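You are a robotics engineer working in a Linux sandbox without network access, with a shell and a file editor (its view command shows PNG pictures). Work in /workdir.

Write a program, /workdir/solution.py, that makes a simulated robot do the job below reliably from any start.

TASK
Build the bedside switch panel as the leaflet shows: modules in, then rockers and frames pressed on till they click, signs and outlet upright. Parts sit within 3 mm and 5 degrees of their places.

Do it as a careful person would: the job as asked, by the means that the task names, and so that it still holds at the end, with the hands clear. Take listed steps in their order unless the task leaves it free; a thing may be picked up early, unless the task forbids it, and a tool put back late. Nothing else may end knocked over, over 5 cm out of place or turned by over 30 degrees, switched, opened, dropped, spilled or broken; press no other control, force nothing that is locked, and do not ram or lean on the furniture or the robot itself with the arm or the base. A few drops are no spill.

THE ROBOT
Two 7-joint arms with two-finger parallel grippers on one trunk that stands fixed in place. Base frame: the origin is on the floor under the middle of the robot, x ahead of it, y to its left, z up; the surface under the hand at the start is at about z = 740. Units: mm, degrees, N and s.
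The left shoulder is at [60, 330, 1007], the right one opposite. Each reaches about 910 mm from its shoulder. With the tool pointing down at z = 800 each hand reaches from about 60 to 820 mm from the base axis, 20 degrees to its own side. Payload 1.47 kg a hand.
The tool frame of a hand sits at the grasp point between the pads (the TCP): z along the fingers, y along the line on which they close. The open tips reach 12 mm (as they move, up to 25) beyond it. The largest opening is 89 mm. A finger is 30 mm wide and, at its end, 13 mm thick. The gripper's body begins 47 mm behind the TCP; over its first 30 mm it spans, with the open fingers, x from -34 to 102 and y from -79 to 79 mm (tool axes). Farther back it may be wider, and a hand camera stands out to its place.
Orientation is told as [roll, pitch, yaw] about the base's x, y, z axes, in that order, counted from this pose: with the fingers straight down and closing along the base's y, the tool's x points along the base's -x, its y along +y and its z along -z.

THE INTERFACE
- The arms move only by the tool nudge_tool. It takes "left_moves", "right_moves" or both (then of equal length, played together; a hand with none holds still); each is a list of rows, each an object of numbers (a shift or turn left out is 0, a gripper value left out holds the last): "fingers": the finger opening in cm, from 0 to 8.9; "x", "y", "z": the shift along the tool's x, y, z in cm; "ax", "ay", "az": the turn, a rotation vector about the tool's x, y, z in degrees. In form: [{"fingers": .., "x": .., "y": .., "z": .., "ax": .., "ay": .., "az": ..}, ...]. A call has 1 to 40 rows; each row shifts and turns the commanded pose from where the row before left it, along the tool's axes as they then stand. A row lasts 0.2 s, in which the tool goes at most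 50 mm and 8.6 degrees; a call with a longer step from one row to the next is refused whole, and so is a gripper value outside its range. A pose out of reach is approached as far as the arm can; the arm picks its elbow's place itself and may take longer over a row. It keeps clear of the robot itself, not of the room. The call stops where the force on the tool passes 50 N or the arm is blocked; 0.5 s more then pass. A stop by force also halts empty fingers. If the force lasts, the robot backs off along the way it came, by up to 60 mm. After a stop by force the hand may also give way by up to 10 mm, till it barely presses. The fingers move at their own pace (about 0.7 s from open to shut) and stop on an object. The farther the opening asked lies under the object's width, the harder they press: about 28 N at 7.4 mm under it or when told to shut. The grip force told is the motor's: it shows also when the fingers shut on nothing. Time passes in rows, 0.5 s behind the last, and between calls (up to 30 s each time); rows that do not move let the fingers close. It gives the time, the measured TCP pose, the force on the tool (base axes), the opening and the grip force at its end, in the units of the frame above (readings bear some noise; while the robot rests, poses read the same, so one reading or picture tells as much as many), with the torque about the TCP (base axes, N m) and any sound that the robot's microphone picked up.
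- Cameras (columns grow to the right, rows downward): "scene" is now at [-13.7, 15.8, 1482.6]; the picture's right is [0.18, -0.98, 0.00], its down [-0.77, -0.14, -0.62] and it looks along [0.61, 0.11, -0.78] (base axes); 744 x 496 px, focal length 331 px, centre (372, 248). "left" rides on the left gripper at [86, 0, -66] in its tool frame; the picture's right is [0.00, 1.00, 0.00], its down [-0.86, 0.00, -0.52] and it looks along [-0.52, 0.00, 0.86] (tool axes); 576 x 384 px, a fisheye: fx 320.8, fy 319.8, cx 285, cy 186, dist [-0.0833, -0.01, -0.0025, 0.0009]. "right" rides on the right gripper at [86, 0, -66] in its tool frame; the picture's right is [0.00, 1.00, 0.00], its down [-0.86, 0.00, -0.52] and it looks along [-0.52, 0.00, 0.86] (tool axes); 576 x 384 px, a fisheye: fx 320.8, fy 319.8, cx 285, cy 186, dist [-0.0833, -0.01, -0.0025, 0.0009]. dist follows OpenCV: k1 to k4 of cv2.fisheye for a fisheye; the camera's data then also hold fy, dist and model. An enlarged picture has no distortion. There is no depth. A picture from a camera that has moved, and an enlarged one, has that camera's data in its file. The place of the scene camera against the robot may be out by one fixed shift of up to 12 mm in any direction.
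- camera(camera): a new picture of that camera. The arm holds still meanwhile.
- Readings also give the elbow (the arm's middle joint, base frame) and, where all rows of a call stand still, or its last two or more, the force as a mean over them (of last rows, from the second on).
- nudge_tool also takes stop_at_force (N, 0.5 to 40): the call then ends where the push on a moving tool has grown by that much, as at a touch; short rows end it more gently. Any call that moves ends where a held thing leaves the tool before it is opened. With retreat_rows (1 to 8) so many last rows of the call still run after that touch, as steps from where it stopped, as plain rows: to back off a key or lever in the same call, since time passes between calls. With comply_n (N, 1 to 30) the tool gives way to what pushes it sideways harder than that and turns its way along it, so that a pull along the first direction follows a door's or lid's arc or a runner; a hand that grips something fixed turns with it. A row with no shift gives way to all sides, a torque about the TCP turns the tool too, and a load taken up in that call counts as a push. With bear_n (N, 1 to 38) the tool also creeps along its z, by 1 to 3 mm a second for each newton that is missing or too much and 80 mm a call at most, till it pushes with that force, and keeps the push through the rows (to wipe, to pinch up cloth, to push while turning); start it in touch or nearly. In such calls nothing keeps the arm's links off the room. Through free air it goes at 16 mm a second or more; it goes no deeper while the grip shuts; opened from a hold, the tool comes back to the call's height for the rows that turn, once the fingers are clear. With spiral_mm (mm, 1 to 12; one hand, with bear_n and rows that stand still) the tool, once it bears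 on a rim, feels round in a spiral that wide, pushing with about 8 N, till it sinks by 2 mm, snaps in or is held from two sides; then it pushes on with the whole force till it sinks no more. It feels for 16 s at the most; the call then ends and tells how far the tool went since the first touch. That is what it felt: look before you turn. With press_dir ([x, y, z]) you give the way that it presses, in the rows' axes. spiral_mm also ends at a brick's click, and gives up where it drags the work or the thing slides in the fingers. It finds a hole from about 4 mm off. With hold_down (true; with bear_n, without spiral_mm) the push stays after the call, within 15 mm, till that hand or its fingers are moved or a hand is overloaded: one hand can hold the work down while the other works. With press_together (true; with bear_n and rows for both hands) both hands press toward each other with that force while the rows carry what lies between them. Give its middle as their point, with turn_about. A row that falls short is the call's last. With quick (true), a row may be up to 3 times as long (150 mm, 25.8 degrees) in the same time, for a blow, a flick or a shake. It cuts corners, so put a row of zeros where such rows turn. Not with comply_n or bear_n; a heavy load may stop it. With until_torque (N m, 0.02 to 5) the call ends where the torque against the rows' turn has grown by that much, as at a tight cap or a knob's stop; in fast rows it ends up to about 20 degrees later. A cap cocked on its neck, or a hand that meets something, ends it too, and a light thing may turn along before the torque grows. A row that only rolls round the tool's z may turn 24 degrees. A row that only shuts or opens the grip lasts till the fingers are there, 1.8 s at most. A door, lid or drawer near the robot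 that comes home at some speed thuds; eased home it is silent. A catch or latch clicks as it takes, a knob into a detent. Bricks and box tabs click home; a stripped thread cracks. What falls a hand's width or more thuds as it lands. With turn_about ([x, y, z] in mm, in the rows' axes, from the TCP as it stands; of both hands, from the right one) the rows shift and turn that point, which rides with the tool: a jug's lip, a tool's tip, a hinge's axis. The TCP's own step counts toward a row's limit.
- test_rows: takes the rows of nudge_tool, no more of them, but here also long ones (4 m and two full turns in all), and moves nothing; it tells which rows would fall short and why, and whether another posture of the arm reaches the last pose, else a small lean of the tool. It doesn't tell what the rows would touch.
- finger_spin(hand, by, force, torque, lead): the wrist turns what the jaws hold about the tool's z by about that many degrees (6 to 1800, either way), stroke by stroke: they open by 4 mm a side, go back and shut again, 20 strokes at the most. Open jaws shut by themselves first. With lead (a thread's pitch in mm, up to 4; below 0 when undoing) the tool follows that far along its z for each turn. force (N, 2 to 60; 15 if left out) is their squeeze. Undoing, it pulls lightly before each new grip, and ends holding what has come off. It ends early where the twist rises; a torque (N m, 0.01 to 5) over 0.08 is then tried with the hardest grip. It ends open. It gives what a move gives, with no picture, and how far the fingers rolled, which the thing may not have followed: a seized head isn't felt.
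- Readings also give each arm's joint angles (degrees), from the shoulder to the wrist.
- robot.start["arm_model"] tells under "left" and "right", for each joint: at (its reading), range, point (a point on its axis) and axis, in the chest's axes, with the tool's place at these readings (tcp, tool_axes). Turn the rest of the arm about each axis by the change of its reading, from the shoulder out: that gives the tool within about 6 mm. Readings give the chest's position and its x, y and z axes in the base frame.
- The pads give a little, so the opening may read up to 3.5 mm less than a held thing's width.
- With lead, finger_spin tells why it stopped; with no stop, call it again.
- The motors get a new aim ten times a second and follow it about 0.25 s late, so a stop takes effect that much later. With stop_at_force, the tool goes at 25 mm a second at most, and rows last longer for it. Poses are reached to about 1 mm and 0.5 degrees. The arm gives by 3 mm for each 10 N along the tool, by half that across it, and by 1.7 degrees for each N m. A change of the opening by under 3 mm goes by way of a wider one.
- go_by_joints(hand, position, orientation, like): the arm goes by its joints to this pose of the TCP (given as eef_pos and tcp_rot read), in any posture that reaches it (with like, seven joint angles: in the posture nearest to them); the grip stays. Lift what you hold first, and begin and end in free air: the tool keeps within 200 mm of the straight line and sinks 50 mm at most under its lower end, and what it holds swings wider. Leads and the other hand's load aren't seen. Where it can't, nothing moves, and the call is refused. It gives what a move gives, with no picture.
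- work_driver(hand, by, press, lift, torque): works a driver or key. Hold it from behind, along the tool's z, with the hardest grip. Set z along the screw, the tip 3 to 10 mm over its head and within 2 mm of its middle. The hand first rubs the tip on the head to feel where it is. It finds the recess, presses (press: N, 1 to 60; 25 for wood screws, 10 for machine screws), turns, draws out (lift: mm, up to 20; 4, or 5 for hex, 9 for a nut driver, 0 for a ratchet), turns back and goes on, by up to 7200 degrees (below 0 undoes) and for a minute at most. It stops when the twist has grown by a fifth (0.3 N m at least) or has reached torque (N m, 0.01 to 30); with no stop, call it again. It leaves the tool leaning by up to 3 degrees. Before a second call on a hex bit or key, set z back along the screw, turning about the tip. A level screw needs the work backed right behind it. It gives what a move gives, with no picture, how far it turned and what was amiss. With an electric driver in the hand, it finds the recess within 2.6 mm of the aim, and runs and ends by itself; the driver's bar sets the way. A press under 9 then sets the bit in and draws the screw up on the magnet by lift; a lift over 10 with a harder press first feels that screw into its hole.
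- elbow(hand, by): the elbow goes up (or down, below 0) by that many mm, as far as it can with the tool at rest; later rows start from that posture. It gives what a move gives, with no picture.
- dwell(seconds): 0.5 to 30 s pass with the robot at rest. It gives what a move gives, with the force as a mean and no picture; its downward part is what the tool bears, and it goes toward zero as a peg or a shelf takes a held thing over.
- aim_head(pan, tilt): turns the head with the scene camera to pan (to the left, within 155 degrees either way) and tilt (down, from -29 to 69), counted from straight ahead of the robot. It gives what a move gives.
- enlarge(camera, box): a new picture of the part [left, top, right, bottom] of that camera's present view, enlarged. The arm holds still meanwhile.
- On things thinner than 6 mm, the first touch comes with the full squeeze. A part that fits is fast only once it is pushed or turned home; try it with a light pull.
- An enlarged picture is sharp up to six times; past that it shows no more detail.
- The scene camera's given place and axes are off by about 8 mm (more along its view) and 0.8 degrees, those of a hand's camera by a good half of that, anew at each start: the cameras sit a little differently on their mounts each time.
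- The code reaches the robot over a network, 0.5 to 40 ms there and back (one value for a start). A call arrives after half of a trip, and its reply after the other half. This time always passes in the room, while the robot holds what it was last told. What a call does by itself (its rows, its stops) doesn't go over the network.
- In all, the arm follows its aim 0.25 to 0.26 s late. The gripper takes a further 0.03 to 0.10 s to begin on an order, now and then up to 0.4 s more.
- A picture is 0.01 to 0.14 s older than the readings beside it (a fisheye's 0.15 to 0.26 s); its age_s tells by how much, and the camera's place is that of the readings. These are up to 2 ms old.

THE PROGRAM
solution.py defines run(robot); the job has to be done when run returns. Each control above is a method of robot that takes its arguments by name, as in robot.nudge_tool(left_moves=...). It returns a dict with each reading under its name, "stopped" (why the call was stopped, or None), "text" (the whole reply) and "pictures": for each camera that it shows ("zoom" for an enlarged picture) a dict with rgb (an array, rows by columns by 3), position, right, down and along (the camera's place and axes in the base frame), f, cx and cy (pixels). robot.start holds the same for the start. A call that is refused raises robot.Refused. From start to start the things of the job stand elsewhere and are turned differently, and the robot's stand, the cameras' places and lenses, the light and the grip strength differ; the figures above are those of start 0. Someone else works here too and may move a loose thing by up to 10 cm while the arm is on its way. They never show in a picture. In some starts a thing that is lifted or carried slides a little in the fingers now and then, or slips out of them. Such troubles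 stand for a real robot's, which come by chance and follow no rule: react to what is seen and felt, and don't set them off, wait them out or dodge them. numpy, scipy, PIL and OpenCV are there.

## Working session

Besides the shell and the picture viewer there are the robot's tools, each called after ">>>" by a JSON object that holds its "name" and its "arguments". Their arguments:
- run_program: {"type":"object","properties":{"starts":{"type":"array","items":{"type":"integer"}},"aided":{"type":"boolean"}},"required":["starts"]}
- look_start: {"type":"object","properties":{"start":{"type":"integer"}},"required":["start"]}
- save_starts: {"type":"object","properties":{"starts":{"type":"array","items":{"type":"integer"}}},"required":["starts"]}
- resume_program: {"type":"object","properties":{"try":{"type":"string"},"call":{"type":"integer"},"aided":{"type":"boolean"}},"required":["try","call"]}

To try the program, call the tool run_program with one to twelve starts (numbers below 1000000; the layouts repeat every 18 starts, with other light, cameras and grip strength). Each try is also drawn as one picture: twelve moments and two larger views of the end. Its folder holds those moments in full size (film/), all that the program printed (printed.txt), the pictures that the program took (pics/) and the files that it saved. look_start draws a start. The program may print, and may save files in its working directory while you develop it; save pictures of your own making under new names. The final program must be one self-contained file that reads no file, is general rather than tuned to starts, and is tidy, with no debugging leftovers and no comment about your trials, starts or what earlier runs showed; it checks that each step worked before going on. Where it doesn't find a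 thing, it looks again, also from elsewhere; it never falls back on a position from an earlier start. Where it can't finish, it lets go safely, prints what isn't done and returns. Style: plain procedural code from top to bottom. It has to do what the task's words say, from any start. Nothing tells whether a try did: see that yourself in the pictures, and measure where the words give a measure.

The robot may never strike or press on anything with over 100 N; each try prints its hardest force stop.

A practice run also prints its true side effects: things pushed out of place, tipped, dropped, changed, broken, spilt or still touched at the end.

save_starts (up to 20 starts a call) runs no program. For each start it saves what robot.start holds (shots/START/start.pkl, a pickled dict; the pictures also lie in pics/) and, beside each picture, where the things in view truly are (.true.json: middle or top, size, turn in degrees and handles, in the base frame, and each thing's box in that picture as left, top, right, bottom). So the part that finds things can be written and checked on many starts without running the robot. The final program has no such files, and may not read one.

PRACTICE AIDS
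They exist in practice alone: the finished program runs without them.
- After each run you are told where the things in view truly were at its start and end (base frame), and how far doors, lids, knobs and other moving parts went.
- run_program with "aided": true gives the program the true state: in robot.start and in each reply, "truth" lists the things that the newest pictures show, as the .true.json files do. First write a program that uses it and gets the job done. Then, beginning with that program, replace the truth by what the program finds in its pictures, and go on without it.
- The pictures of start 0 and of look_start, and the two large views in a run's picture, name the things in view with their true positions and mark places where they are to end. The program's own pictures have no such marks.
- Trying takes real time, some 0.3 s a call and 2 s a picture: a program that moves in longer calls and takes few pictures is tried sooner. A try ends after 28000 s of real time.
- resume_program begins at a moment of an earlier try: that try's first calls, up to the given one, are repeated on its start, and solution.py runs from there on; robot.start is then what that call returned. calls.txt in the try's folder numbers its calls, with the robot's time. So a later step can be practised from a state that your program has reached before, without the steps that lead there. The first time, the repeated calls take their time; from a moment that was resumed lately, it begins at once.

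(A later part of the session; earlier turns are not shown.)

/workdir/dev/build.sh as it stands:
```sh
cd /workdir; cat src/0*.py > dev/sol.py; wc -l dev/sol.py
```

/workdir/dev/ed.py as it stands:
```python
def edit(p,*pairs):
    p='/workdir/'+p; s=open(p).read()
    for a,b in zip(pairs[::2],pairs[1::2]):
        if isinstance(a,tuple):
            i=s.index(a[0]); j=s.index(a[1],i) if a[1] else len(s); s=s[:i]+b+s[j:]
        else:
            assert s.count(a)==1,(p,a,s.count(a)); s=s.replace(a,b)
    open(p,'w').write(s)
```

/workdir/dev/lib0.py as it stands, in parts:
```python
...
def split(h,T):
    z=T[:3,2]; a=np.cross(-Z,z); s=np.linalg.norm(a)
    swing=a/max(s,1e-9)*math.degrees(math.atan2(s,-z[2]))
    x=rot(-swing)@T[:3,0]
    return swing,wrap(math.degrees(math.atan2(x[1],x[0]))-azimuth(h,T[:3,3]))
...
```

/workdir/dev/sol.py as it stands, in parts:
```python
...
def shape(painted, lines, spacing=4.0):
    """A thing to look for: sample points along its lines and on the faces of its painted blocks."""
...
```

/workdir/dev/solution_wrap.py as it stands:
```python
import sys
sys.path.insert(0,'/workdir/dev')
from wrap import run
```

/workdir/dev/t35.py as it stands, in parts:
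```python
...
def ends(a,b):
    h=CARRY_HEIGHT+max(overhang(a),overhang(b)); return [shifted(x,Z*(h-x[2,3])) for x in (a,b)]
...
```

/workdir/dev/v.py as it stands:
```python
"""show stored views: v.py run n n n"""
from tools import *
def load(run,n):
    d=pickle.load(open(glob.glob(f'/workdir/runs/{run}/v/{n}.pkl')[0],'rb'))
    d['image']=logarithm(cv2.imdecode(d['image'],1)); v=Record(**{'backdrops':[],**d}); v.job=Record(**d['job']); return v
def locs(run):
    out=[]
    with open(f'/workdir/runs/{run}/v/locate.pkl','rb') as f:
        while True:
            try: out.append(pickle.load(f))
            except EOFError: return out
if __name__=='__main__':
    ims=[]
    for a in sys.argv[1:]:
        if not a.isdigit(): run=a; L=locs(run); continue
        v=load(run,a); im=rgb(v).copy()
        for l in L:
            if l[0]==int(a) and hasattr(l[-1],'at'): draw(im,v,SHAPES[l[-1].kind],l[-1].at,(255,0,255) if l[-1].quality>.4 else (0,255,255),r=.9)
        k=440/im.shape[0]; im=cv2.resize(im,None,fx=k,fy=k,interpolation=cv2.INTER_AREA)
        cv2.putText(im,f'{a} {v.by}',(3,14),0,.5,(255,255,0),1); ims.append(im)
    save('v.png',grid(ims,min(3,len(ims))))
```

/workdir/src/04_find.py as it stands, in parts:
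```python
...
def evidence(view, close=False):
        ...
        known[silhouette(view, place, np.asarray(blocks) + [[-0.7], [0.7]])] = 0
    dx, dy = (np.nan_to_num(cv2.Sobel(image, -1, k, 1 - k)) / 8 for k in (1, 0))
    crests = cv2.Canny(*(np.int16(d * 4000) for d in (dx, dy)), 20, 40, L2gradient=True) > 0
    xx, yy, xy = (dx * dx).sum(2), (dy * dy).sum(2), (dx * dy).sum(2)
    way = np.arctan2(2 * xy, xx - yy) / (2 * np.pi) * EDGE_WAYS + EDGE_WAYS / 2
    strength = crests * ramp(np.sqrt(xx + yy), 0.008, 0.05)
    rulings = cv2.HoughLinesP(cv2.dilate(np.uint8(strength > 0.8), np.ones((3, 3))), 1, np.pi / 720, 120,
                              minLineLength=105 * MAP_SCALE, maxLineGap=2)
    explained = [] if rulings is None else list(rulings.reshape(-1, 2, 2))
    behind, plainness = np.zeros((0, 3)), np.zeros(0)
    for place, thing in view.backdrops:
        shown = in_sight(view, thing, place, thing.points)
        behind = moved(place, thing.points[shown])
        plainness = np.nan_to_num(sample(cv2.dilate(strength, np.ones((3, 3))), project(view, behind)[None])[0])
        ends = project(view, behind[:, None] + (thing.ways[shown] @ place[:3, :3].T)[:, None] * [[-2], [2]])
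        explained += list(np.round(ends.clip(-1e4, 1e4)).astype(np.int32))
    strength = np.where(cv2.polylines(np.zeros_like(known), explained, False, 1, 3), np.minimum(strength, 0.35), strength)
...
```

View /workdir/pics/f9.png

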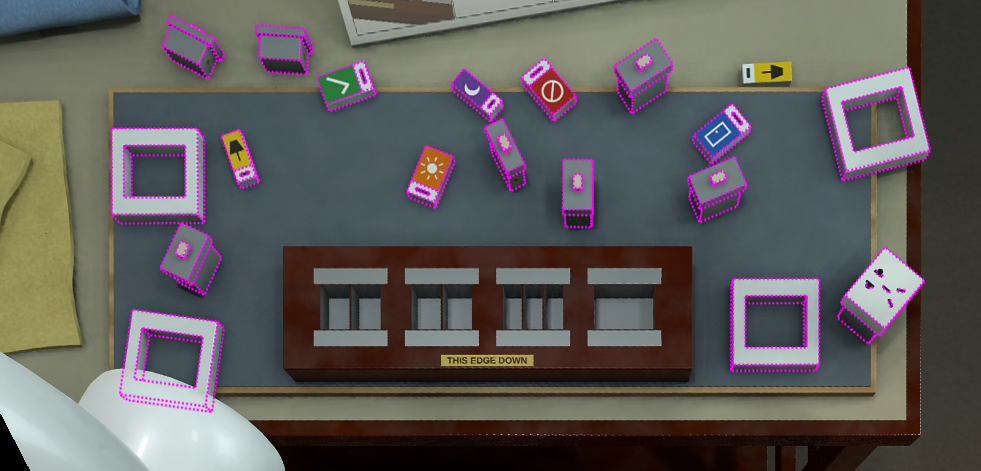

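```bash
cd /workdir/dev; python3 - <<'EOF'
from ed import edit
edit('src/04_find.py','explained = [] if rulings is None else list(rulings.reshape(-1, 2, 2))','explained = list(rulings.reshape(-1, 2, 2)) if close and rulings is not None else []')
EOF
sh build.sh; export OMP_NUM_THREADS=1; python3 t6.py 9 11 8 3 | tr '|' '\n'; cat t31.py; timeout 500 python3 t31.py 2>&1 | tail -30
```

```text
1863 dev/sol.py
9:n=19 17s q0.36 rej0 [] bad1 
 11:n=19 19s q0.29 rej5 [] bad0 
 8:n=19 16s q0.32 rej0 [] bad1 
 3:n=19 16s q0.28 rej0 [] bad0
from t19 import *
import multiprocessing as mp,os
cv2.setNumThreads(1)
def one(a):
    run,(n,kind,guess,scr,r),held=a
    v=load(run,n); v.screens=scr; th=SHAPES[kind]; middle=pose(th.middle)
    kin=v.tool@held
    if r is not None and alike(kin,guess,30,20):
        sight=moved(guess,th.middle)-v.eye[:3,3]; guess=shifted(guess,sight*(moved(kin,th.middle)[2]-moved(guess,th.middle)[2])/sight[2])
    at=sight_held(v,th,guess)
    d=None if at is None else (moved(at,th.middle)-moved(guess,th.middle))@guess[:3,:3]
    if at is None or abs(d[2])>.6 or abs(d[0])>1.6 or not alike(at,guess,9,5): print(run,n,kind,d,None if at is None else turn_vector(inverse(guess)@at),round(v.note,2),flush=True)
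    return v.note
if __name__=='__main__':
    jobs=[]
    for r in sorted(glob.glob('/workdir/runs/02[01]*')):
        run=os.path.basename(r); last=-5
        for h in helds(run):
            if h[0]!=last+1: held=inverse(load(run,h[0]).tool)@h[2]
            last=h[0]; jobs.append((run,h,held))
    print(np.percentile(mp.Pool(2).map(one,jobs),(0,1,5,50)))
020_start0 23 wide module [-1.38  0.57 -2.43] [-0.   -0.76  0.26] 0.57
020_start2 51 narrow module [-1.31 -0.4   0.04] [-0.44  6.9  -0.71] 0.44
020_start0 86 frame [ 0.77  0.71 -2.99] [-0.92 -1.16 -0.06] 0.51
020_start0 87 frame [ 2.34 -0.1  -3.41] [0.16 0.22 0.23] 0.44
020_start0 93 frame [ 0.61  0.89 -6.01] [-0.37  0.05 -0.32] 0.55
021_start11 97 yellow rocker [-0.48  0.05 -0.02] [-0.28 -5.28 -0.29] 0.85
021_start11 114 frame [ 1.14  0.53 -6.56] [-0.82 -0.83 -0.7 ] 0.46
021_start11 116 frame [-1.63 -0.27  0.03] [ 0.06 -0.38 -0.26] 0.64
021_start11 51 narrow module [-2.23 -0.09  0.  ] [-0.04  2.15  0.08] 0.54
021_start14 69 yellow rocker [0.65 0.48 0.13] [ 0.46 -7.02  0.29] 0.67
021_start14 70 yellow rocker [-0.6   0.2  -0.16] [-0.3   8.63 -0.21] 0.62
021_start13 73 purple rocker [-0.09  0.24 -0.25] [-0.15 -5.43  0.27] 0.68
021_start15 36 outlet [ 0.15  1.01 -3.51] [-0.29  0.34 -0.02] 0.63
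021_start9 80 frame [-1.63  0.3  -0.08] [ 0.26 -0.3  -0.09] 0.67
[0.44 0.48 0.53 0.66]
```

```bash
cd /workdir; cp dev/solution_wrap.py solution.py; cat dev/drop.txt
```

```text
0
```

>>> {"name": "run_program", "arguments": {"starts": [42,46,48,51,53,39]}}

```text
start 42: the program ran to its end; ended at 907 s after 710 calls; force stops 0; side effects: none; picture: runs/025_start42/film.png
truly, at the start (base frame, mm): wide switch module middle [519.0, 11.0, 767.0], turned 54.0 degrees; wide switch module middle [522.0, -182.0, 767.0], turned 110.0 degrees; wide switch module middle [548.0, 275.0, 767.0], turned -23.0 degrees; wide switch module middle [459.0, -182.0, 767.0], turned 6.0 degrees; narrow switch module middle [419.0, 75.0, 767.0], turned -12.0 degrees; narrow switch module middle [589.0, -123.0, 762.0], turned 94.0 degrees; narrow switch module middle [448.0, 7.0, 767.0], turned 176.0 degrees; outlet module middle [448.0, -293.0, 768.0], turned -90.0 degrees; wide rocker middle [518.0, -66.0, 754.0], turned 66.0 degrees; wide rocker middle [528.0, 80.0, 754.0], turned -90.0 degrees; wide rocker middle [594.0, -277.0, 744.0], turned 175.0 degrees; wide rocker middle [591.0, 42.0, 744.0], turned -178.0 degrees; narrow rocker middle [619.0, 206.0, 744.0], turned -31.0 degrees; narrow rocker middle [563.0, -388.0, 754.0], turned 126.0 degrees; narrow rocker middle [586.0, -32.0, 744.0], turned -16.0 degrees; cover frame middle [285.0, 219.0, 756.0], turned -18.0 degrees
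truly, at the end (base frame, mm): wide switch module middle [330.0, 58.0, 773.0], turned 90.0 degrees; wide switch module middle [330.0, -1.0, 773.0], turned 90.0 degrees; wide switch module middle [330.0, 89.0, 773.0], turned -91.0 degrees; wide switch module middle [330.0, -31.0, 773.0], turned 90.0 degrees; narrow switch module middle [330.0, -84.0, 773.0], turned 91.0 degrees; narrow switch module middle [330.0, -124.0, 773.0], turned 90.0 degrees; narrow switch module middle [330.0, -104.0, 773.0], turned -90.0 degrees; outlet module middle [330.0, -193.0, 774.0], turned -90.0 degrees; wide rocker middle [330.0, 89.0, 790.0], turned -91.0 degrees; wide rocker middle [330.0, 58.0, 790.0], turned -90.0 degrees; wide rocker middle [330.0, -1.0, 790.0], turned -90.0 degrees; wide rocker middle [330.0, -31.0, 790.0], turned -90.0 degrees; narrow rocker middle [330.0, -84.0, 790.0], turned -90.0 degrees; narrow rocker middle [330.0, -104.0, 790.0], turned -90.0 degrees; narrow rocker middle [330.0, -124.0, 790.0], turned -90.0 degrees; cover frame middle [330.0, -15.0, 784.0], turned -90.0 degrees
The panel is built.
real 1598 cpu 133; refused right [ 284.1 -159.   868.7] y37 u[ 46  35 -82]; rig

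start 46: the program ran to its end; ended at 1054 s after 775 calls; force stops 0; side effects: none; picture: runs/025_start46/film.png
truly, at the start (base frame, mm): wide switch module middle [548.0, 132.0, 767.0], turned -90.0 degrees; wide switch module middle [548.0, -65.0, 767.0], turned -90.0 degrees; wide switch module middle [667.0, 360.0, 767.0], turned 9.0 degrees; wide switch module middle [557.0, 19.0, 767.0], turned -2.0 degrees; narrow switch module middle [639.0, 106.0, 767.0], turned -4.0 degrees; narrow switch module middle [548.0, 67.0, 767.0], turned -90.0 degrees; narrow switch module middle [548.0, 202.0, 767.0], turned -90.0 degrees; outlet module middle [633.0, -151.0, 768.0], turned -8.0 degrees; wide rocker middle [664.0, 16.0, 754.0], turned -2.0 degrees; wide rocker middle [697.0, 130.0, 744.0], turned 176.0 degrees; wide rocker middle [682.0, -231.0, 751.0], turned 119.0 degrees; wide rocker middle [621.0, 198.0, 754.0], turned -115.0 degrees; narrow rocker middle [666.0, 273.0, 754.0], turned 100.0 degrees; narrow rocker middle [642.0, -76.0, 754.0], turned -44.0 degrees; narrow rocker middle [594.0, 319.0, 754.0], turned -65.0 degrees; cover frame middle [451.0, 416.0, 756.0], turned 162.0 degrees
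truly, at the end (base frame, mm): wide switch module middle [430.0, 209.0, 773.0], turned -90.0 degrees; wide switch module middle [430.0, 119.0, 773.0], turned -90.0 degrees; wide switch module middle [431.0, 239.0, 773.0], turned -90.0 degrees; wide switch module middle [430.0, 150.0, 773.0], turned 89.0 degrees; narrow switch module middle [430.0, 46.0, 773.0], turned -90.0 degrees; narrow switch module middle [430.0, 26.0, 773.0], turned -90.0 degrees; narrow switch module middle [430.0, 66.0, 773.0], turned -90.0 degrees; outlet module middle [430.0, -43.0, 774.0], turned -90.0 degrees; wide rocker middle [431.0, 239.0, 790.0], turned -90.0 degrees; wide rocker middle [430.0, 209.0, 790.0], turned -90.0 degrees; wide rocker middle [430.0, 150.0, 790.0], turned -90.0 degrees; wide rocker middle [430.0, 119.0, 790.0], turned -90.0 degrees; narrow rocker middle [430.0, 66.0, 790.0], turned -90.0 degrees; narrow rocker middle [430.0, 46.0, 790.0], turned -90.0 degrees; narrow rocker middle [430.0, 26.0, 790.0], turned -90.0 degrees; cover frame middle [430.0, 135.0, 784.0], turned 90.0 degrees
A narrow module slipped out of the fingers.
The panel is built.
real 1792 cpu 227; refused left [369.9 178.9 864.2] y-26 u[ 52 -25 -82]; bear6;

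start 48: the program ran to its end; ended at 997 s after 764 calls; force stops 0; side effects: none; picture: runs/025_start48/film.png
truly, at the start (base frame, mm): wide switch module middle [634.0, -9.0, 767.0], turned 22.0 degrees; wide switch module middle [657.0, -231.0, 767.0], turned 19.0 degrees; wide switch module middle [759.0, 313.0, 767.0], turned 115.0 degrees; wide switch module middle [700.0, -98.0, 767.0], turned -14.0 degrees; narrow switch module middle [504.0, 230.0, 767.0], turned 130.0 degrees; narrow switch module middle [435.0, 171.0, 757.0], turned -178.0 degrees; narrow switch module middle [628.0, -109.0, 767.0], turned -50.0 degrees; outlet module middle [783.0, -294.0, 765.0], turned -3.0 degrees; wide rocker middle [776.0, -85.0, 752.0], turned -79.0 degrees; wide rocker middle [754.0, 140.0, 754.0], turned 96.0 degrees; wide rocker middle [734.0, -411.0, 751.0], turned -15.0 degrees; wide rocker middle [634.0, 70.0, 754.0], turned -156.0 degrees; narrow rocker middle [768.0, 253.0, 754.0], turned -109.0 degrees; narrow rocker middle [430.0, -214.0, 744.0], turned 179.0 degrees; narrow rocker middle [703.0, 230.0, 754.0], turned 130.0 degrees; cover frame middle [488.0, 340.0, 756.0], turned -67.0 degrees
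truly, at the end (base frame, mm): wide switch module middle [530.0, 108.0, 773.0], turned 90.0 degrees; wide switch module middle [530.0, 19.0, 773.0], turned 90.0 degrees; wide switch module middle [531.0, 138.0, 773.0], turned 90.0 degrees; wide switch module middle [530.0, 49.0, 773.0], turned 90.0 degrees; narrow switch module middle [530.0, -35.0, 773.0], turned 90.0 degrees; narrow switch module middle [530.0, -55.0, 773.0], turned 90.0 degrees; narrow switch module middle [530.0, -74.0, 773.0], turned -90.0 degrees; outlet module middle [530.0, -143.0, 774.0], turned -90.0 degrees; wide rocker middle [531.0, 138.0, 790.0], turned -90.0 degrees; wide rocker middle [530.0, 108.0, 790.0], turned -90.0 degrees; wide rocker middle [530.0, 49.0, 790.0], turned -90.0 degrees; wide rocker middle [530.0, 19.0, 790.0], turned -90.0 degrees; narrow rocker middle [530.0, -35.0, 790.0], turned -91.0 degrees; narrow rocker middle [530.0, -55.0, 790.0], turned -90.0 degrees; narrow rocker middle [530.0, -74.0, 790.0], turned -90.0 degrees; cover frame middle [530.0, 123.0, 784.0], turned 90.0 degrees
The panel is built.
real 1605 cpu 143; bear6; take failed yellow rocker; seat not seen v 82; line_u

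start 51: the program ran to its end; ended at 916 s after 733 calls; force stops 0; side effects: none; picture: runs/025_start51/film.png
truly, at the start (base frame, mm): wide switch module middle [692.0, 358.0, 757.0], turned -11.0 degrees; wide switch module middle [634.0, -76.0, 767.0], turned 44.0 degrees; wide switch module middle [486.0, 508.0, 767.0], turned -179.0 degrees; wide switch module middle [715.0, 67.0, 755.0], turned 3.0 degrees; narrow switch module middle [688.0, 464.0, 762.0], turned 66.0 degrees; narrow switch module middle [628.0, 68.0, 767.0], turned -13.0 degrees; narrow switch module middle [559.0, 259.0, 767.0], turned -47.0 degrees; outlet module middle [548.0, -93.0, 768.0], turned -90.0 degrees; wide rocker middle [545.0, 325.0, 754.0], turned -96.0 degrees; wide rocker middle [695.0, 256.0, 744.0], turned -176.0 degrees; wide rocker middle [665.0, -143.0, 754.0], turned -55.0 degrees; wide rocker middle [631.0, 166.0, 754.0], turned 72.0 degrees; narrow rocker middle [618.0, 388.0, 754.0], turned 104.0 degrees; narrow rocker middle [575.0, 81.0, 754.0], turned 94.0 degrees; narrow rocker middle [647.0, 268.0, 754.0], turned -169.0 degrees; cover frame middle [378.0, 426.0, 756.0], turned 176.0 degrees
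truly, at the end (base frame, mm): wide switch module middle [430.0, 258.0, 773.0], turned 90.0 degrees; wide switch module middle [430.0, 169.0, 773.0], turned 90.0 degrees; wide switch module middle [430.0, 288.0, 773.0], turned 90.0 degrees; wide switch module middle [430.0, 199.0, 773.0], turned -90.0 degrees; narrow switch module middle [430.0, 116.0, 773.0], turned 90.0 degrees; narrow switch module middle [430.0, 76.0, 773.0], turned -90.0 degrees; narrow switch module middle [430.0, 96.0, 773.0], turned -90.0 degrees; outlet module middle [430.0, 6.0, 774.0], turned -90.0 degrees; wide rocker middle [430.0, 288.0, 790.0], turned -90.0 degrees; wide rocker middle [430.0, 258.0, 790.0], turned -90.0 degrees; wide rocker middle [430.0, 199.0, 790.0], turned -90.0 degrees; wide rocker middle [430.0, 169.0, 790.0], turned -90.0 degrees; narrow rocker middle [430.0, 116.0, 790.0], turned -90.0 degrees; narrow rocker middle [430.0, 96.0, 790.0], turned -90.0 degrees; narrow rocker middle [430.0, 76.0, 790.0], turned -90.0 degrees; cover frame middle [430.0, 184.0, 784.0], turned 90.0 degrees
The panel is built.
real 1584 cpu 135; refused left [370.5 221.  861. ] y-19 u[ 54 -19 -82]; bear6;

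start 53: the program ran to its end; ended at 985 s after 755 calls; force stops 0; side effects: none; picture: runs/025_start53/film.png
truly, at the start (base frame, mm): wide switch module middle [688.0, 61.0, 762.0], turned 65.0 degrees; wide switch module middle [467.0, -248.0, 767.0], turned -32.0 degrees; wide switch module middle [531.0, 329.0, 767.0], turned -96.0 degrees; wide switch module middle [578.0, 78.0, 767.0], turned 5.0 degrees; narrow switch module middle [691.0, 346.0, 757.0], turned -169.0 degrees; narrow switch module middle [661.0, 160.0, 767.0], turned 152.0 degrees; narrow switch module middle [655.0, 508.0, 767.0], turned 131.0 degrees; outlet module middle [548.0, -93.0, 768.0], turned -90.0 degrees; wide rocker middle [651.0, -114.0, 754.0], turned 90.0 degrees; wide rocker middle [610.0, 290.0, 754.0], turned -70.0 degrees; wide rocker middle [628.0, -70.0, 754.0], turned -90.0 degrees; wide rocker middle [532.0, 252.0, 754.0], turned 118.0 degrees; narrow rocker middle [576.0, 167.0, 754.0], turned -53.0 degrees; narrow rocker middle [680.0, -204.0, 749.0], turned 0.0 degrees; narrow rocker middle [661.0, 10.0, 754.0], turned -80.0 degrees; cover frame middle [431.0, 489.0, 756.0], turned 91.0 degrees
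truly, at the end (base frame, mm): wide switch module middle [430.0, 200.0, 773.0], turned 90.0 degrees; wide switch module middle [430.0, 169.0, 773.0], turned 90.0 degrees; wide switch module middle [430.0, 288.0, 773.0], turned -90.0 degrees; wide switch module middle [430.0, 258.0, 773.0], turned 90.0 degrees; narrow switch module middle [430.0, 96.0, 773.0], turned 90.0 degrees; narrow switch module middle [430.0, 75.0, 773.0], turned 90.0 degrees; narrow switch module middle [430.0, 115.0, 773.0], turned 90.0 degrees; outlet module middle [430.0, 7.0, 774.0], turned -90.0 degrees; wide rocker middle [430.0, 288.0, 790.0], turned -90.0 degrees; wide rocker middle [430.0, 258.0, 790.0], turned -90.0 degrees; wide rocker middle [430.0, 200.0, 790.0], turned -90.0 degrees; wide rocker middle [430.0, 169.0, 790.0], turned -90.0 degrees; narrow rocker middle [430.0, 115.0, 790.0], turned -90.0 degrees; narrow rocker middle [430.0, 96.0, 790.0], turned -90.0 degrees; narrow rocker middle [430.0, 75.0, 790.0], turned -90.0 degrees; cover frame middle [430.0, 185.0, 784.0], turned 90.0 degrees
A orange rocker slipped out of the fingers.
The panel is built.
real 1607 cpu 167; take failed wide module; bear6; bear6; spiral; travel failed

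start 39: the program ran to its end; ended at 979 s after 676 calls; force stops 0; side effects: none; picture: runs/025_start39/film.png
truly, at the start (base frame, mm): wide switch module middle [548.0, 132.0, 767.0], turned -90.0 degrees; wide switch module middle [689.0, -60.0, 757.0], turned 169.0 degrees; wide switch module middle [534.0, 349.0, 767.0], turned 88.0 degrees; wide switch module middle [548.0, 2.0, 767.0], turned -90.0 degrees; narrow switch module middle [612.0, 271.0, 767.0], turned 88.0 degrees; narrow switch module middle [562.0, 55.0, 767.0], turned 173.0 degrees; narrow switch module middle [548.0, 202.0, 767.0], turned -90.0 degrees; outlet module middle [403.0, -285.0, 768.0], turned -77.0 degrees; wide rocker middle [639.0, -52.0, 754.0], turned -9.0 degrees; wide rocker middle [624.0, 315.0, 754.0], turned -88.0 degrees; wide rocker middle [522.0, -64.0, 754.0], turned 179.0 degrees; wide rocker middle [663.0, 151.0, 754.0], turned -11.0 degrees; narrow rocker middle [434.0, 451.0, 754.0], turned 81.0 degrees; narrow rocker middle [651.0, -249.0, 754.0], turned 20.0 degrees; narrow rocker middle [644.0, 27.0, 754.0], turned -173.0 degrees; cover frame middle [425.0, 375.0, 756.0], turned -90.0 degrees
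truly, at the end (base frame, mm): wide switch module middle [431.0, 209.0, 773.0], turned -90.0 degrees; wide switch module middle [431.0, 120.0, 773.0], turned -90.0 degrees; wide switch module middle [431.0, 238.0, 773.0], turned 90.0 degrees; wide switch module middle [431.0, 150.0, 773.0], turned -90.0 degrees; narrow switch module middle [430.0, 65.0, 773.0], turned 90.0 degrees; narrow switch module middle [430.0, 25.0, 773.0], turned 90.0 degrees; narrow switch module middle [430.0, 45.0, 773.0], turned -90.0 degrees; outlet module middle [430.0, -44.0, 774.0], turned -90.0 degrees; wide rocker middle [431.0, 238.0, 790.0], turned -90.0 degrees; wide rocker middle [431.0, 209.0, 790.0], turned -90.0 degrees; wide rocker middle [431.0, 150.0, 790.0], turned -90.0 degrees; wide rocker middle [431.0, 120.0, 790.0], turned -90.0 degrees; narrow rocker middle [430.0, 65.0, 790.0], turned -90.0 degrees; narrow rocker middle [430.0, 45.0, 790.0], turned -90.0 degrees; narrow rocker middle [430.0, 25.0, 790.0], turned -90.0 degrees; cover frame middle [430.0, 134.0, 784.0], turned -90.0 degrees
A wide module slipped out of the fingers.
The panel is built.
real 1694 cpu 260; refused left [376.9 173.1 871.8] y-26 u[ 51 -25 -82]; press
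```

```bash
cd /workdir; ls runs/025_start42/film; for r in runs/025_*; do echo "$r: $(cat $r/notes.txt | sed 's/refused [a-z]* \[[^;]*;/R;/g' | cut -c1-900)"; done
```

```text
00_0s.png
01_33s.png
02_57s.png
03_111s.png
04_170s.png
05_234s.png
06_289s.png
07_398s.png
08_549s.png
09_716s.png
10_797s.png
11_907s.png
runs/025_start39: R; press failed wide module; DROP wide module [430.3 116.8 830.9] y91 u[  -1   -6 -100]; doubt wide module v 28; doubt wide module v 29; doubt wide module v 31; doubt wide module v 33; take failed wide module; doubt wide module v 35; held v 91 [ 0.5  0.8 -5.7] r[-0.2 -0.7  0.3]
runs/025_start42: R; right hand out of reach, approached as far as the arm can: row 5 (row 5: the arm would mee; bear6; take failed wide module; bear6; spiral; bear14; bear6; bear6; bear6; bear6; spiral; bear14; held v 92 [ 1.8  0.4 -8.2] r[ 0.1  0.6 -0.1]
runs/025_start46: R; bear6; bear6; spiral; held v 33 [ 2.   0.2 -4.7] r[ 0.  -3.6  0.5]; stopped (left hand): the held thing left the tool; line_up refused narrow module; DROP narrow module [429.9  43.  831.6] y-90 u[   1    5 -100]; doubt narrow module v 35; take failed narrow module; take failed narrow module; take failed narrow module; take failed narrow module; doubt narrow module v 42; take failed narrow module; doubt narrow module v 45; R; held v 73 [-3.3  0.7  0. ] r[ 0.4 10.8 -0.9]; bear6; spiral
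runs/025_start48: bear6; take failed yellow rocker; seat not seen v 82; line_up refused frame
runs/025_start51: R; bear6; bear6; bear6; take failed frame; take failed frame
runs/025_start53: take failed wide module; bear6; bear6; spiral; travel failed left [559.9 248.7 778.1] y-9 u[   0    0 -100]; DROP orange rocker [530.9 252.7 844.5] y29 u[   0    0 -100]; held v 99 [ 0.7  0.2 -5.2] r[-0.6 -0.1  0.6]
```

```bash
cd /workdir/dev; cat > ends.py <<'EOF'
"""contact sheet of the panels at the end: ends.py 025"""
import sys,glob,cv2,numpy as np
ims=[]
for r in sorted(sum([glob.glob(f'/workdir/runs/{a}_*') for a in sys.argv[1:]],[])):
    im=cv2.imread(sorted(glob.glob(r+'/film/*.png'))[-1]); h=cv2.cvtColor(im,cv2.COLOR_BGR2HSV).astype(float)
    f=lambda m:cv2.blur(m.astype(np.float32),(61,21))
    s=(h[...,1]>110)&(h[...,2]>70)
    m=np.minimum.reduce([f(s&(abs(h[...,0]-c)<12)) for c in (66,105,16)]); m[:im.shape[0]//3]=0
    y,x=np.nonzero(m>=m.max()*.9); c=(x.mean()+28,y.mean())
    cut=cv2.resize(cv2.getRectSubPix(im,(150,56),c),None,fx=4,fy=4,interpolation=cv2.INTER_CUBIC); cv2.putText(cut,r.split('/')[-1],(3,16),0,.6,(0,255,255),2); ims.append(cut)
ims+=[ims[0]*0]*(len(ims)%2)
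cv2.imwrite('/workdir/pics/ends.png',np.vstack([np.hstack(ims[k:k+2]) for k in range(0,len(ims),2)]))
EOF
python3 ends.py 025; python3 -c "
import cv2; print(cv2.imread('/workdir/runs/025_start42/film/11_907s.png').shape)"
```

```text
(400, 640, 3)
```

View /workdir/pics/ends.png

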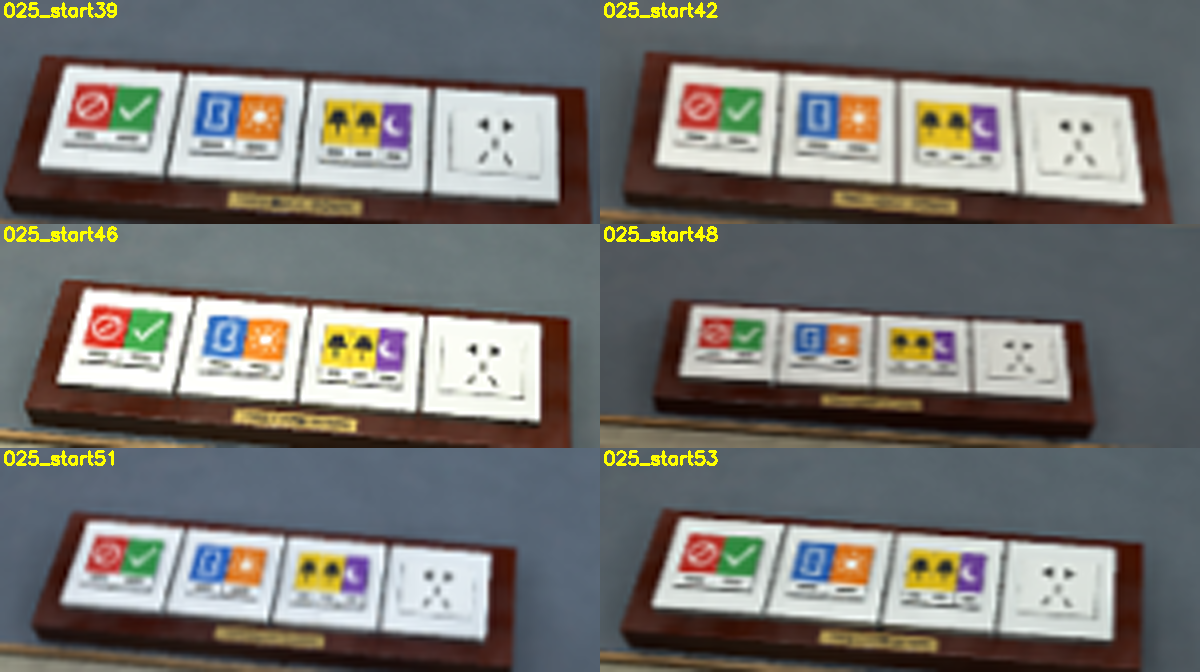

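```bash
cd /workdir; awk '/held v 33/{p=1} p{print} /END narrow/{if(p) exit}' runs/025_start46/log.txt | grep -v "reach 10 " | cut -c1-190
```

```text
 307.6 c226   held v 33 [ 2.   0.2 -4.7] r[ 0.  -3.6  0.5] q0.50 in tool [ 1.4  0.3 51.8]
 307.6 c226 NOTE held v 33 [ 2.   0.2 -4.7] r[ 0.  -3.6  0.5]
 307.6 c226   seat [ 0.5 -0.5  0. ] r[ 0.   0.  -0.1] a0.95 MISS [ 1.2  0.5 55.5] r[ 0.  -3.3  0.6]
 310.2 c228    lower left -0.1 xy [ 1.1 -0.9]
 314.1 c234   held v 34 [-0.9 -0.5  0. ] r[-0.3  1.   0.3] q0.70 in tool [ 0.4  0.7 51.9]
 314.1 c234   seat [ 0.6 -0.1  0. ] r[ 0.  0. -0.] a0.97 MISS [-1.1  0.1 23.4] r[-0.2  0.9  0.3]
 315.3 c235     go_by_joints ['stopped (left hand): the held thing left the tool'] F [-0.3, -0.5, -0.4] op 41.2
 315.3 c235 NOTE stopped (left hand): the held thing left the tool
 317.5 c238 NOTE line_up refused narrow module
 317.5 c238 NOTE DROP narrow module [429.9  43.  831.6] y-90 u[   1    5 -100]
 322.3 c243   locate v 35 narrow module 1 reach 80 -> narrow module [359.3 -20.3 787.4] y164 u[96  6 26] q0.28 a0.34 8.9s
 322.3 c243   locate v 35 narrow module 1 reach 80 -> narrow module [430.1  64.4 774.4] y-86 u[ -1 -76  65] q0.40 a0.74 6.0s
 322.3 c243 NOTE doubt narrow module v 35
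 340.3 c246   locate v 36 narrow module 1 reach 80 -> narrow module [363.   75.  795.4] y54 u[ 93 -31  19] q0.19 a0.46 5.6s
 340.3 c246   locate v 36 narrow module 1 reach 80 -> narrow module [433.4  45.5 805. ] y90 u[-15  -2 -99] q0.69 a0.93 4.9s
 340.3 c246  examine True narrow module [433.4  45.5 805. ] y90 u[-15  -2 -99] moved [ 3.4  1.5 27. ]
 340.3 c246  plan narrow module left w19/29  roll-142 tilt-14 -> roll0 tilt49 [560.9 146.8 774.3] y-110 u[ 94 -34   0] 0.7s
 357.5 c249   locate v 37 narrow module 1 reach 14 -> narrow module [415.9  47.  775.9] y90 u[  9  -2 100] q0.34 a0.78 1.4s
 357.5 c249   locate v 37 narrow module 1 reach 15 -> narrow module [445.4  48.3 770.1] y-86 u[-61  -9  79] q0.49 a0.88 2.7s
 357.5 c249  examine True narrow module [445.4  48.3 770.1] y-86 u[-61  -9  79] moved [ 12.1   2.8 -34.9]
 357.5 c249  plan narrow module left w19/29  roll-138 tilt-14 -> roll0 tilt24 [560.9  -5.9 750. ] y56 u[  0   0 100] 0.5s
 365.2 c252    lower left 0.6 xy [ 0.8 -1.6]
 368.2 c255  take False off [ 0.5  0.8 39.4] op 28.9
 368.2 c255 NOTE take failed narrow module
 368.2 c255  plan narrow module left w19/29  roll-138 tilt-14 -> roll0 tilt24 [560.9  -5.9 750. ] y56 u[  0   0 100] 0.8s
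 372.4 c259   locate v 38 narrow module 1 reach 14 -> narrow module [437.6  42.3 771.1] y86 u[-38   7  92] q0.43 a0.84 1.3s
 372.4 c259  examine True narrow module [437.6  42.3 771.1] y86 u[-38   7  92] moved [-7.8 -6.   1. ]
 372.4 c259  plan narrow module left w19/29  roll-146 tilt0 -> roll0 tilt22 [560.9  -5.9 750. ] y-124 u[  0   0 100] 0.6s
 377.9 c262    lower left 1.1 xy [-0.4 -0.7]
 380.8 c265  take False off [-0.8  0.4 39.9] op 28.6
 380.8 c265 NOTE take failed narrow module
 380.8 c265  plan narrow module left w19/29  roll-146 tilt0 -> roll0 tilt22 [560.9  -5.9 750. ] y-124 u[  0   0 100] 0.6s
 384.3 c269   locate v 39 narrow module 1 reach 14 -> narrow module [439.   44.9 770. ] y90 u[-40   4  92] q0.53 a0.90 1.6s
 384.3 c269  examine True narrow module [439.   44.9 770. ] y90 u[-40   4  92] moved [ 1.4  2.6 -1. ]
 384.3 c269  plan narrow module left w19/29  roll-142 tilt0 -> roll0 tilt24 [560.9  -5.9 750. ] y-124 u[  0   0 100] 0.9s
 390.4 c272    lower left 0.2 xy [ 0.9 -0.2]
 393.4 c275  take False off [ 0.1 -0.9 38.8] op 28.7
 393.4 c275 NOTE take failed narrow module
 393.4 c275  plan narrow module left w19/29  roll-142 tilt-14 -> roll0 tilt10 [560.9  -5.9 750. ] y-124 u[  0   0 100] 1.0s
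 397.4 c279   locate v 40 narrow module 1 reach 14 -> narrow module [439.3  46.8 770.7] y92 u[-42  -1  91] q0.54 a0.83 1.5s
 397.4 c279  examine True narrow module [439.3  46.8 770.7] y92 u[-42  -1  91] moved [0.4 1.9 0.7]
 397.4 c279  plan narrow module left w19/29  roll-140 tilt-14 -> roll0 tilt11 [560.9  -5.9 750. ] y-124 u[  0   0 100] 0.8s
 403.0 c282    lower left -0.4 xy [ 0.6 -0.7]
 405.9 c285  take False off [-0.3 -1.2 38.9] op 28.4
 405.9 c285 NOTE take failed narrow module
 405.9 c285  plan narrow module left w19/29  roll-141 tilt14 -> roll31 tilt39 [560.9  -5.9 750. ] y-94 u[  0   0 100] 0.8s
 411.0 c290   locate v 41 narrow module 1 reach 14 -> narrow module [437.8  47.6 772.8] y92 u[-34  -6  94] q0.55 a0.84 1.8s
 411.0 c290  examine True narrow module [437.8  47.6 772.8] y92 u[-34  -6  94] moved [-1.6  0.8  2. ]
 411.0 c290  plan narrow module left w48/60  roll-51 tilt-3 -> roll-52 tilt0 SEAT 0.2s
 417.9 c294   locate v 42 narrow module 1 reach 14 -> narrow module [431.4  39.6 770. ] y83 u[-16  -5  99] q0.30 a0.73 1.4s
 417.9 c294   locate v 42 narrow module 1 reach 15 -> narrow module [419.8  31.8 813.9] y88 u[ 25  29 -92] q0.49 a0.80 2.5s
 417.9 c294   locate v 42 narrow module 1 reach 80 -> narrow module [516.8  23.3 764.3] y-136 u[ 0 91 42] q0.35 a0.37 6.0s
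 417.9 c294   locate v 42 narrow module 1 reach 80 -> narrow module [420.3  32.1 813.2] y88 u[ 21  29 -93] q0.45 a0.84 6.1s
 417.9 c294 NOTE doubt narrow module v 42
 437.8 c297   locate v 43 narrow module 1 reach 14 -> narrow module [429.2  47.8 763.7] y90 u[  2  -7 100] q0.71 a0.85 1.6s
 437.8 c297  examine True narrow module [429.2  47.8 763.7] y90 u[  2  -7 100] moved [-8.6  0.2 -9.1]
 437.8 c297  plan narrow module left w48/60  roll-53 tilt-4 -> roll-52 tilt0 SEAT 0.1s
 445.7 c301    lower left 0.7 xy [ 1.1 -0.7]
 449.0 c304  take False off [-0.2 -1.  39.9] op 60.8
 449.0 c304 NOTE take failed narrow module
 449.0 c304  plan narrow module left w48/60  roll-53 tilt-4 -> roll-52 tilt0 SEAT 0.2s
 452.2 c308   locate v 44 narrow module 1 reach 14 -> narrow module [428.1  32.9 786.6] y100 u[-1 99 15] q0.32 a0.69 1.6s
 452.2 c308   locate v 44 narrow module 1 reach 15 -> narrow module [429.6  35.2 807.2] y-90 u[  4  28 -96] q0.53 a0.85 3.3s
 452.2 c308  examine True narrow module [429.6  35.2 807.2] y-90 u[  4  28 -96] moved [  0.4 -12.7  43.5]
 452.2 c308  plan narrow module left w48/58  roll126 tilt0 -> roll0 tilt41 [512.3 295.9 759.5] y176 u[100  -8   0] 1.2s
 463.8 c311   locate v 45 narrow module 1 reach 14 -> narrow module [429.1  55.7 778. ] y90 u[  0   0 100] q0.38 a0.70 1.4s
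 463.8 c311   locate v 45 narrow module 1 reach 15 -> narrow module [429.9  57.9 811.7] y91 u[  3 -32 -95] q0.58 a0.82 2.9s
 463.8 c311   locate v 45 narrow module 1 reach 80 -> narrow module [521.3 103.8 776.8] y-126 u[-95   0 -31] q0.19 a0.48 6.4s
 463.8 c311   locate v 45 narrow module 1 reach 80 -> narrow module [430.   58.2 812.1] y90 u[ 10 -30 -95] q0.58 a0.76 6.5s
 463.8 c311 NOTE doubt narrow module v 45
 484.2 c314   locate v 46 narrow module 1 reach 14 -> narrow module [435.4  47.6 768.6] y90 u[-15  -5  99] q0.65 a0.72 1.3s
 484.2 c314   locate v 46 narrow module 1 reach 15 -> narrow module [430.9  46.  812.2] y89 u[  -1    2 -100] q0.61 a0.89 2.6s
 484.2 c314  examine True narrow module [430.9  46.  812.2] y89 u[  -1    2 -100] moved [ 1.3 10.8  5. ]
 484.2 c314  plan narrow module left w19/29 slim roll36 tilt-28 -> roll0 tilt53 [610.8 353.4 774.3] y92 u[100   4   0] 0.9s
 493.9 c318    lower left -0.1 xy [-0.9 -0.8]
 495.6 c319    lower left -0.3 xy [-0.2 -0.7]
 497.7 c321  take True off [ 0.7 -0.4 -1.7] op 19.6
 503.1 c325 NOTE refused left [616.6 353.6 917. ] y2 u[ 80   3 -60]
 508.9 c328    lower left 0.6 xy [ 0.5 -0.4]
 510.4 c329     nudge_tool ['stopped in row 4 (left hand): TOUCH'] F [0.3, -0.1, -0.4] op 19.6
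 510.4 c329    lower left 8.0 xy [ 1.1 -0.4]
 512.4 c331  put down narrow module [610.8 353.4 774.3] y92 u[100   4   0]
 512.4 c331  plan narrow module left w19/29  roll0 tilt-14 -> roll-15 tilt47 [575.6 144.5 750. ] y55 u[  0   0 100] 0.4s
 523.6 c339   locate v 47 narrow module 1 reach 14 -> narrow module [608.6 347.  759.9] y34 u[15 99  6] q0.14 a0.36 1.3s
 523.6 c339   locate v 47 narrow module 1 reach 15 -> narrow module [670.6 353.8 770.5] y90 u[-98   1  17] q0.62 a0.97 2.0s
 523.6 c339  examine True narrow module [670.6 353.8 770.5] y90 u[-98   1  17] moved [59.8  0.5 -3.7]
 523.6 c339  plan narrow module left w19/29  roll-3 tilt42 -> roll0 tilt-9 [570. -12. 750.] y56 u[  0   0 100] 0.3s
 534.3 c345   locate v 48 narrow module 1 reach 14 -> narrow module [670.2 353.6 770.5] y89 u[-99   2  17] q0.71 a0.96 0.9s
 534.3 c345  examine True narrow module [670.2 353.6 770.5] y89 u[-99   2  17] moved [-0.5 -0.2 -0.1]
 534.3 c345  plan narrow module left w19/29  roll-4 tilt55 -> roll0 tilt-9 [565.4  -8.9 750. ] y56 u[  0   0 100] 0.4s
 539.4 c348    lower left -1.1 xy [ 0.3 -0.7]
 540.8 c349  take True off [ 0.4  0.1 -1.1] op 19.7
 551.4 c355    lower left -0.8 xy [-0.7  0.1]
 552.9 c356     nudge_tool ['stopped in row 5 (left hand): TOUCH'] F [0.2, -0.4, 0.4] op 19.7
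 552.9 c356    lower left 4.8 xy [-0.4 -0. ]
 554.9 c358  put down narrow module [565.4  -8.9 750. ] y56 u[  0   0 100]
 554.9 c358  plan narrow module left w48/60  roll-90 tilt0 -> roll-52 tilt0 SEAT 0.2s
 560.4 c363   locate v 49 narrow module 1 reach 14 -> narrow module [564.1  -8.  750.1] y56 u[  0   0 100] q0.81 a0.92 0.6s
 560.4 c363  examine True narrow module [564.1  -8.  750.1] y56 u[  0   0 100] moved [-1.4  0.9  0.1]
 560.4 c363  plan narrow module left w48/60  roll-90 tilt-0 -> roll-52 tilt0 SEAT 0.2s
 564.4 c366    lower left -0.1 xy [-0.5  0.4]
 566.2 c367  take True off [-0.5  0.4  0.1] op 48.7
 569.7 c371   held v 50 [ 0.2 -0.6 -0. ] r[ 0.1 -0.5  0.4] q0.60 in tool [ 0.   0.4 46.8]
 569.7 c371   seat [-0.   0.1  0. ] r[0. 0. 0.] a0.97 MISS [-0.1 -0.7 60. ] r[ 0.1 -0.3  0.3]
 572.3 c373    lower left -0.6 xy [-0.6  1. ]
 574.0 c376   held v 51 [ 0.1  0.2 -0.1] r[-0.2 -0.1 -0.2] q0.52 in tool [ 0.2  0.2 47. ]
 574.0 c376   seat [0.2 0.1 0. ] r[0. 0. 0.] a0.93 MISS [-0.2 -0.  23.9] r[-0.3 -0.1 -0.4]
 577.1 c377    lower left 2.5 xy [-0.3  0.4]
 577.1 c377   press True [-0.2 -0.1 -0. ] r[-0.  -0.3 -0.3]
 581.5 c382   seat [-0.6 -0.2  0. ] r[0.  0.  0.1] a0.94 
 581.5 c382   sits True [0.3 0.3 0.1] r[-0.   0.2 -0.7] a0.91
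 581.5 c382 == END narrow module True real 1061 cpu 170
```

```bash
cd /workdir/dev; python3 v.py 025_start46 33 35 36 37 39 41 42 43 45
```

```text
(no output)
```

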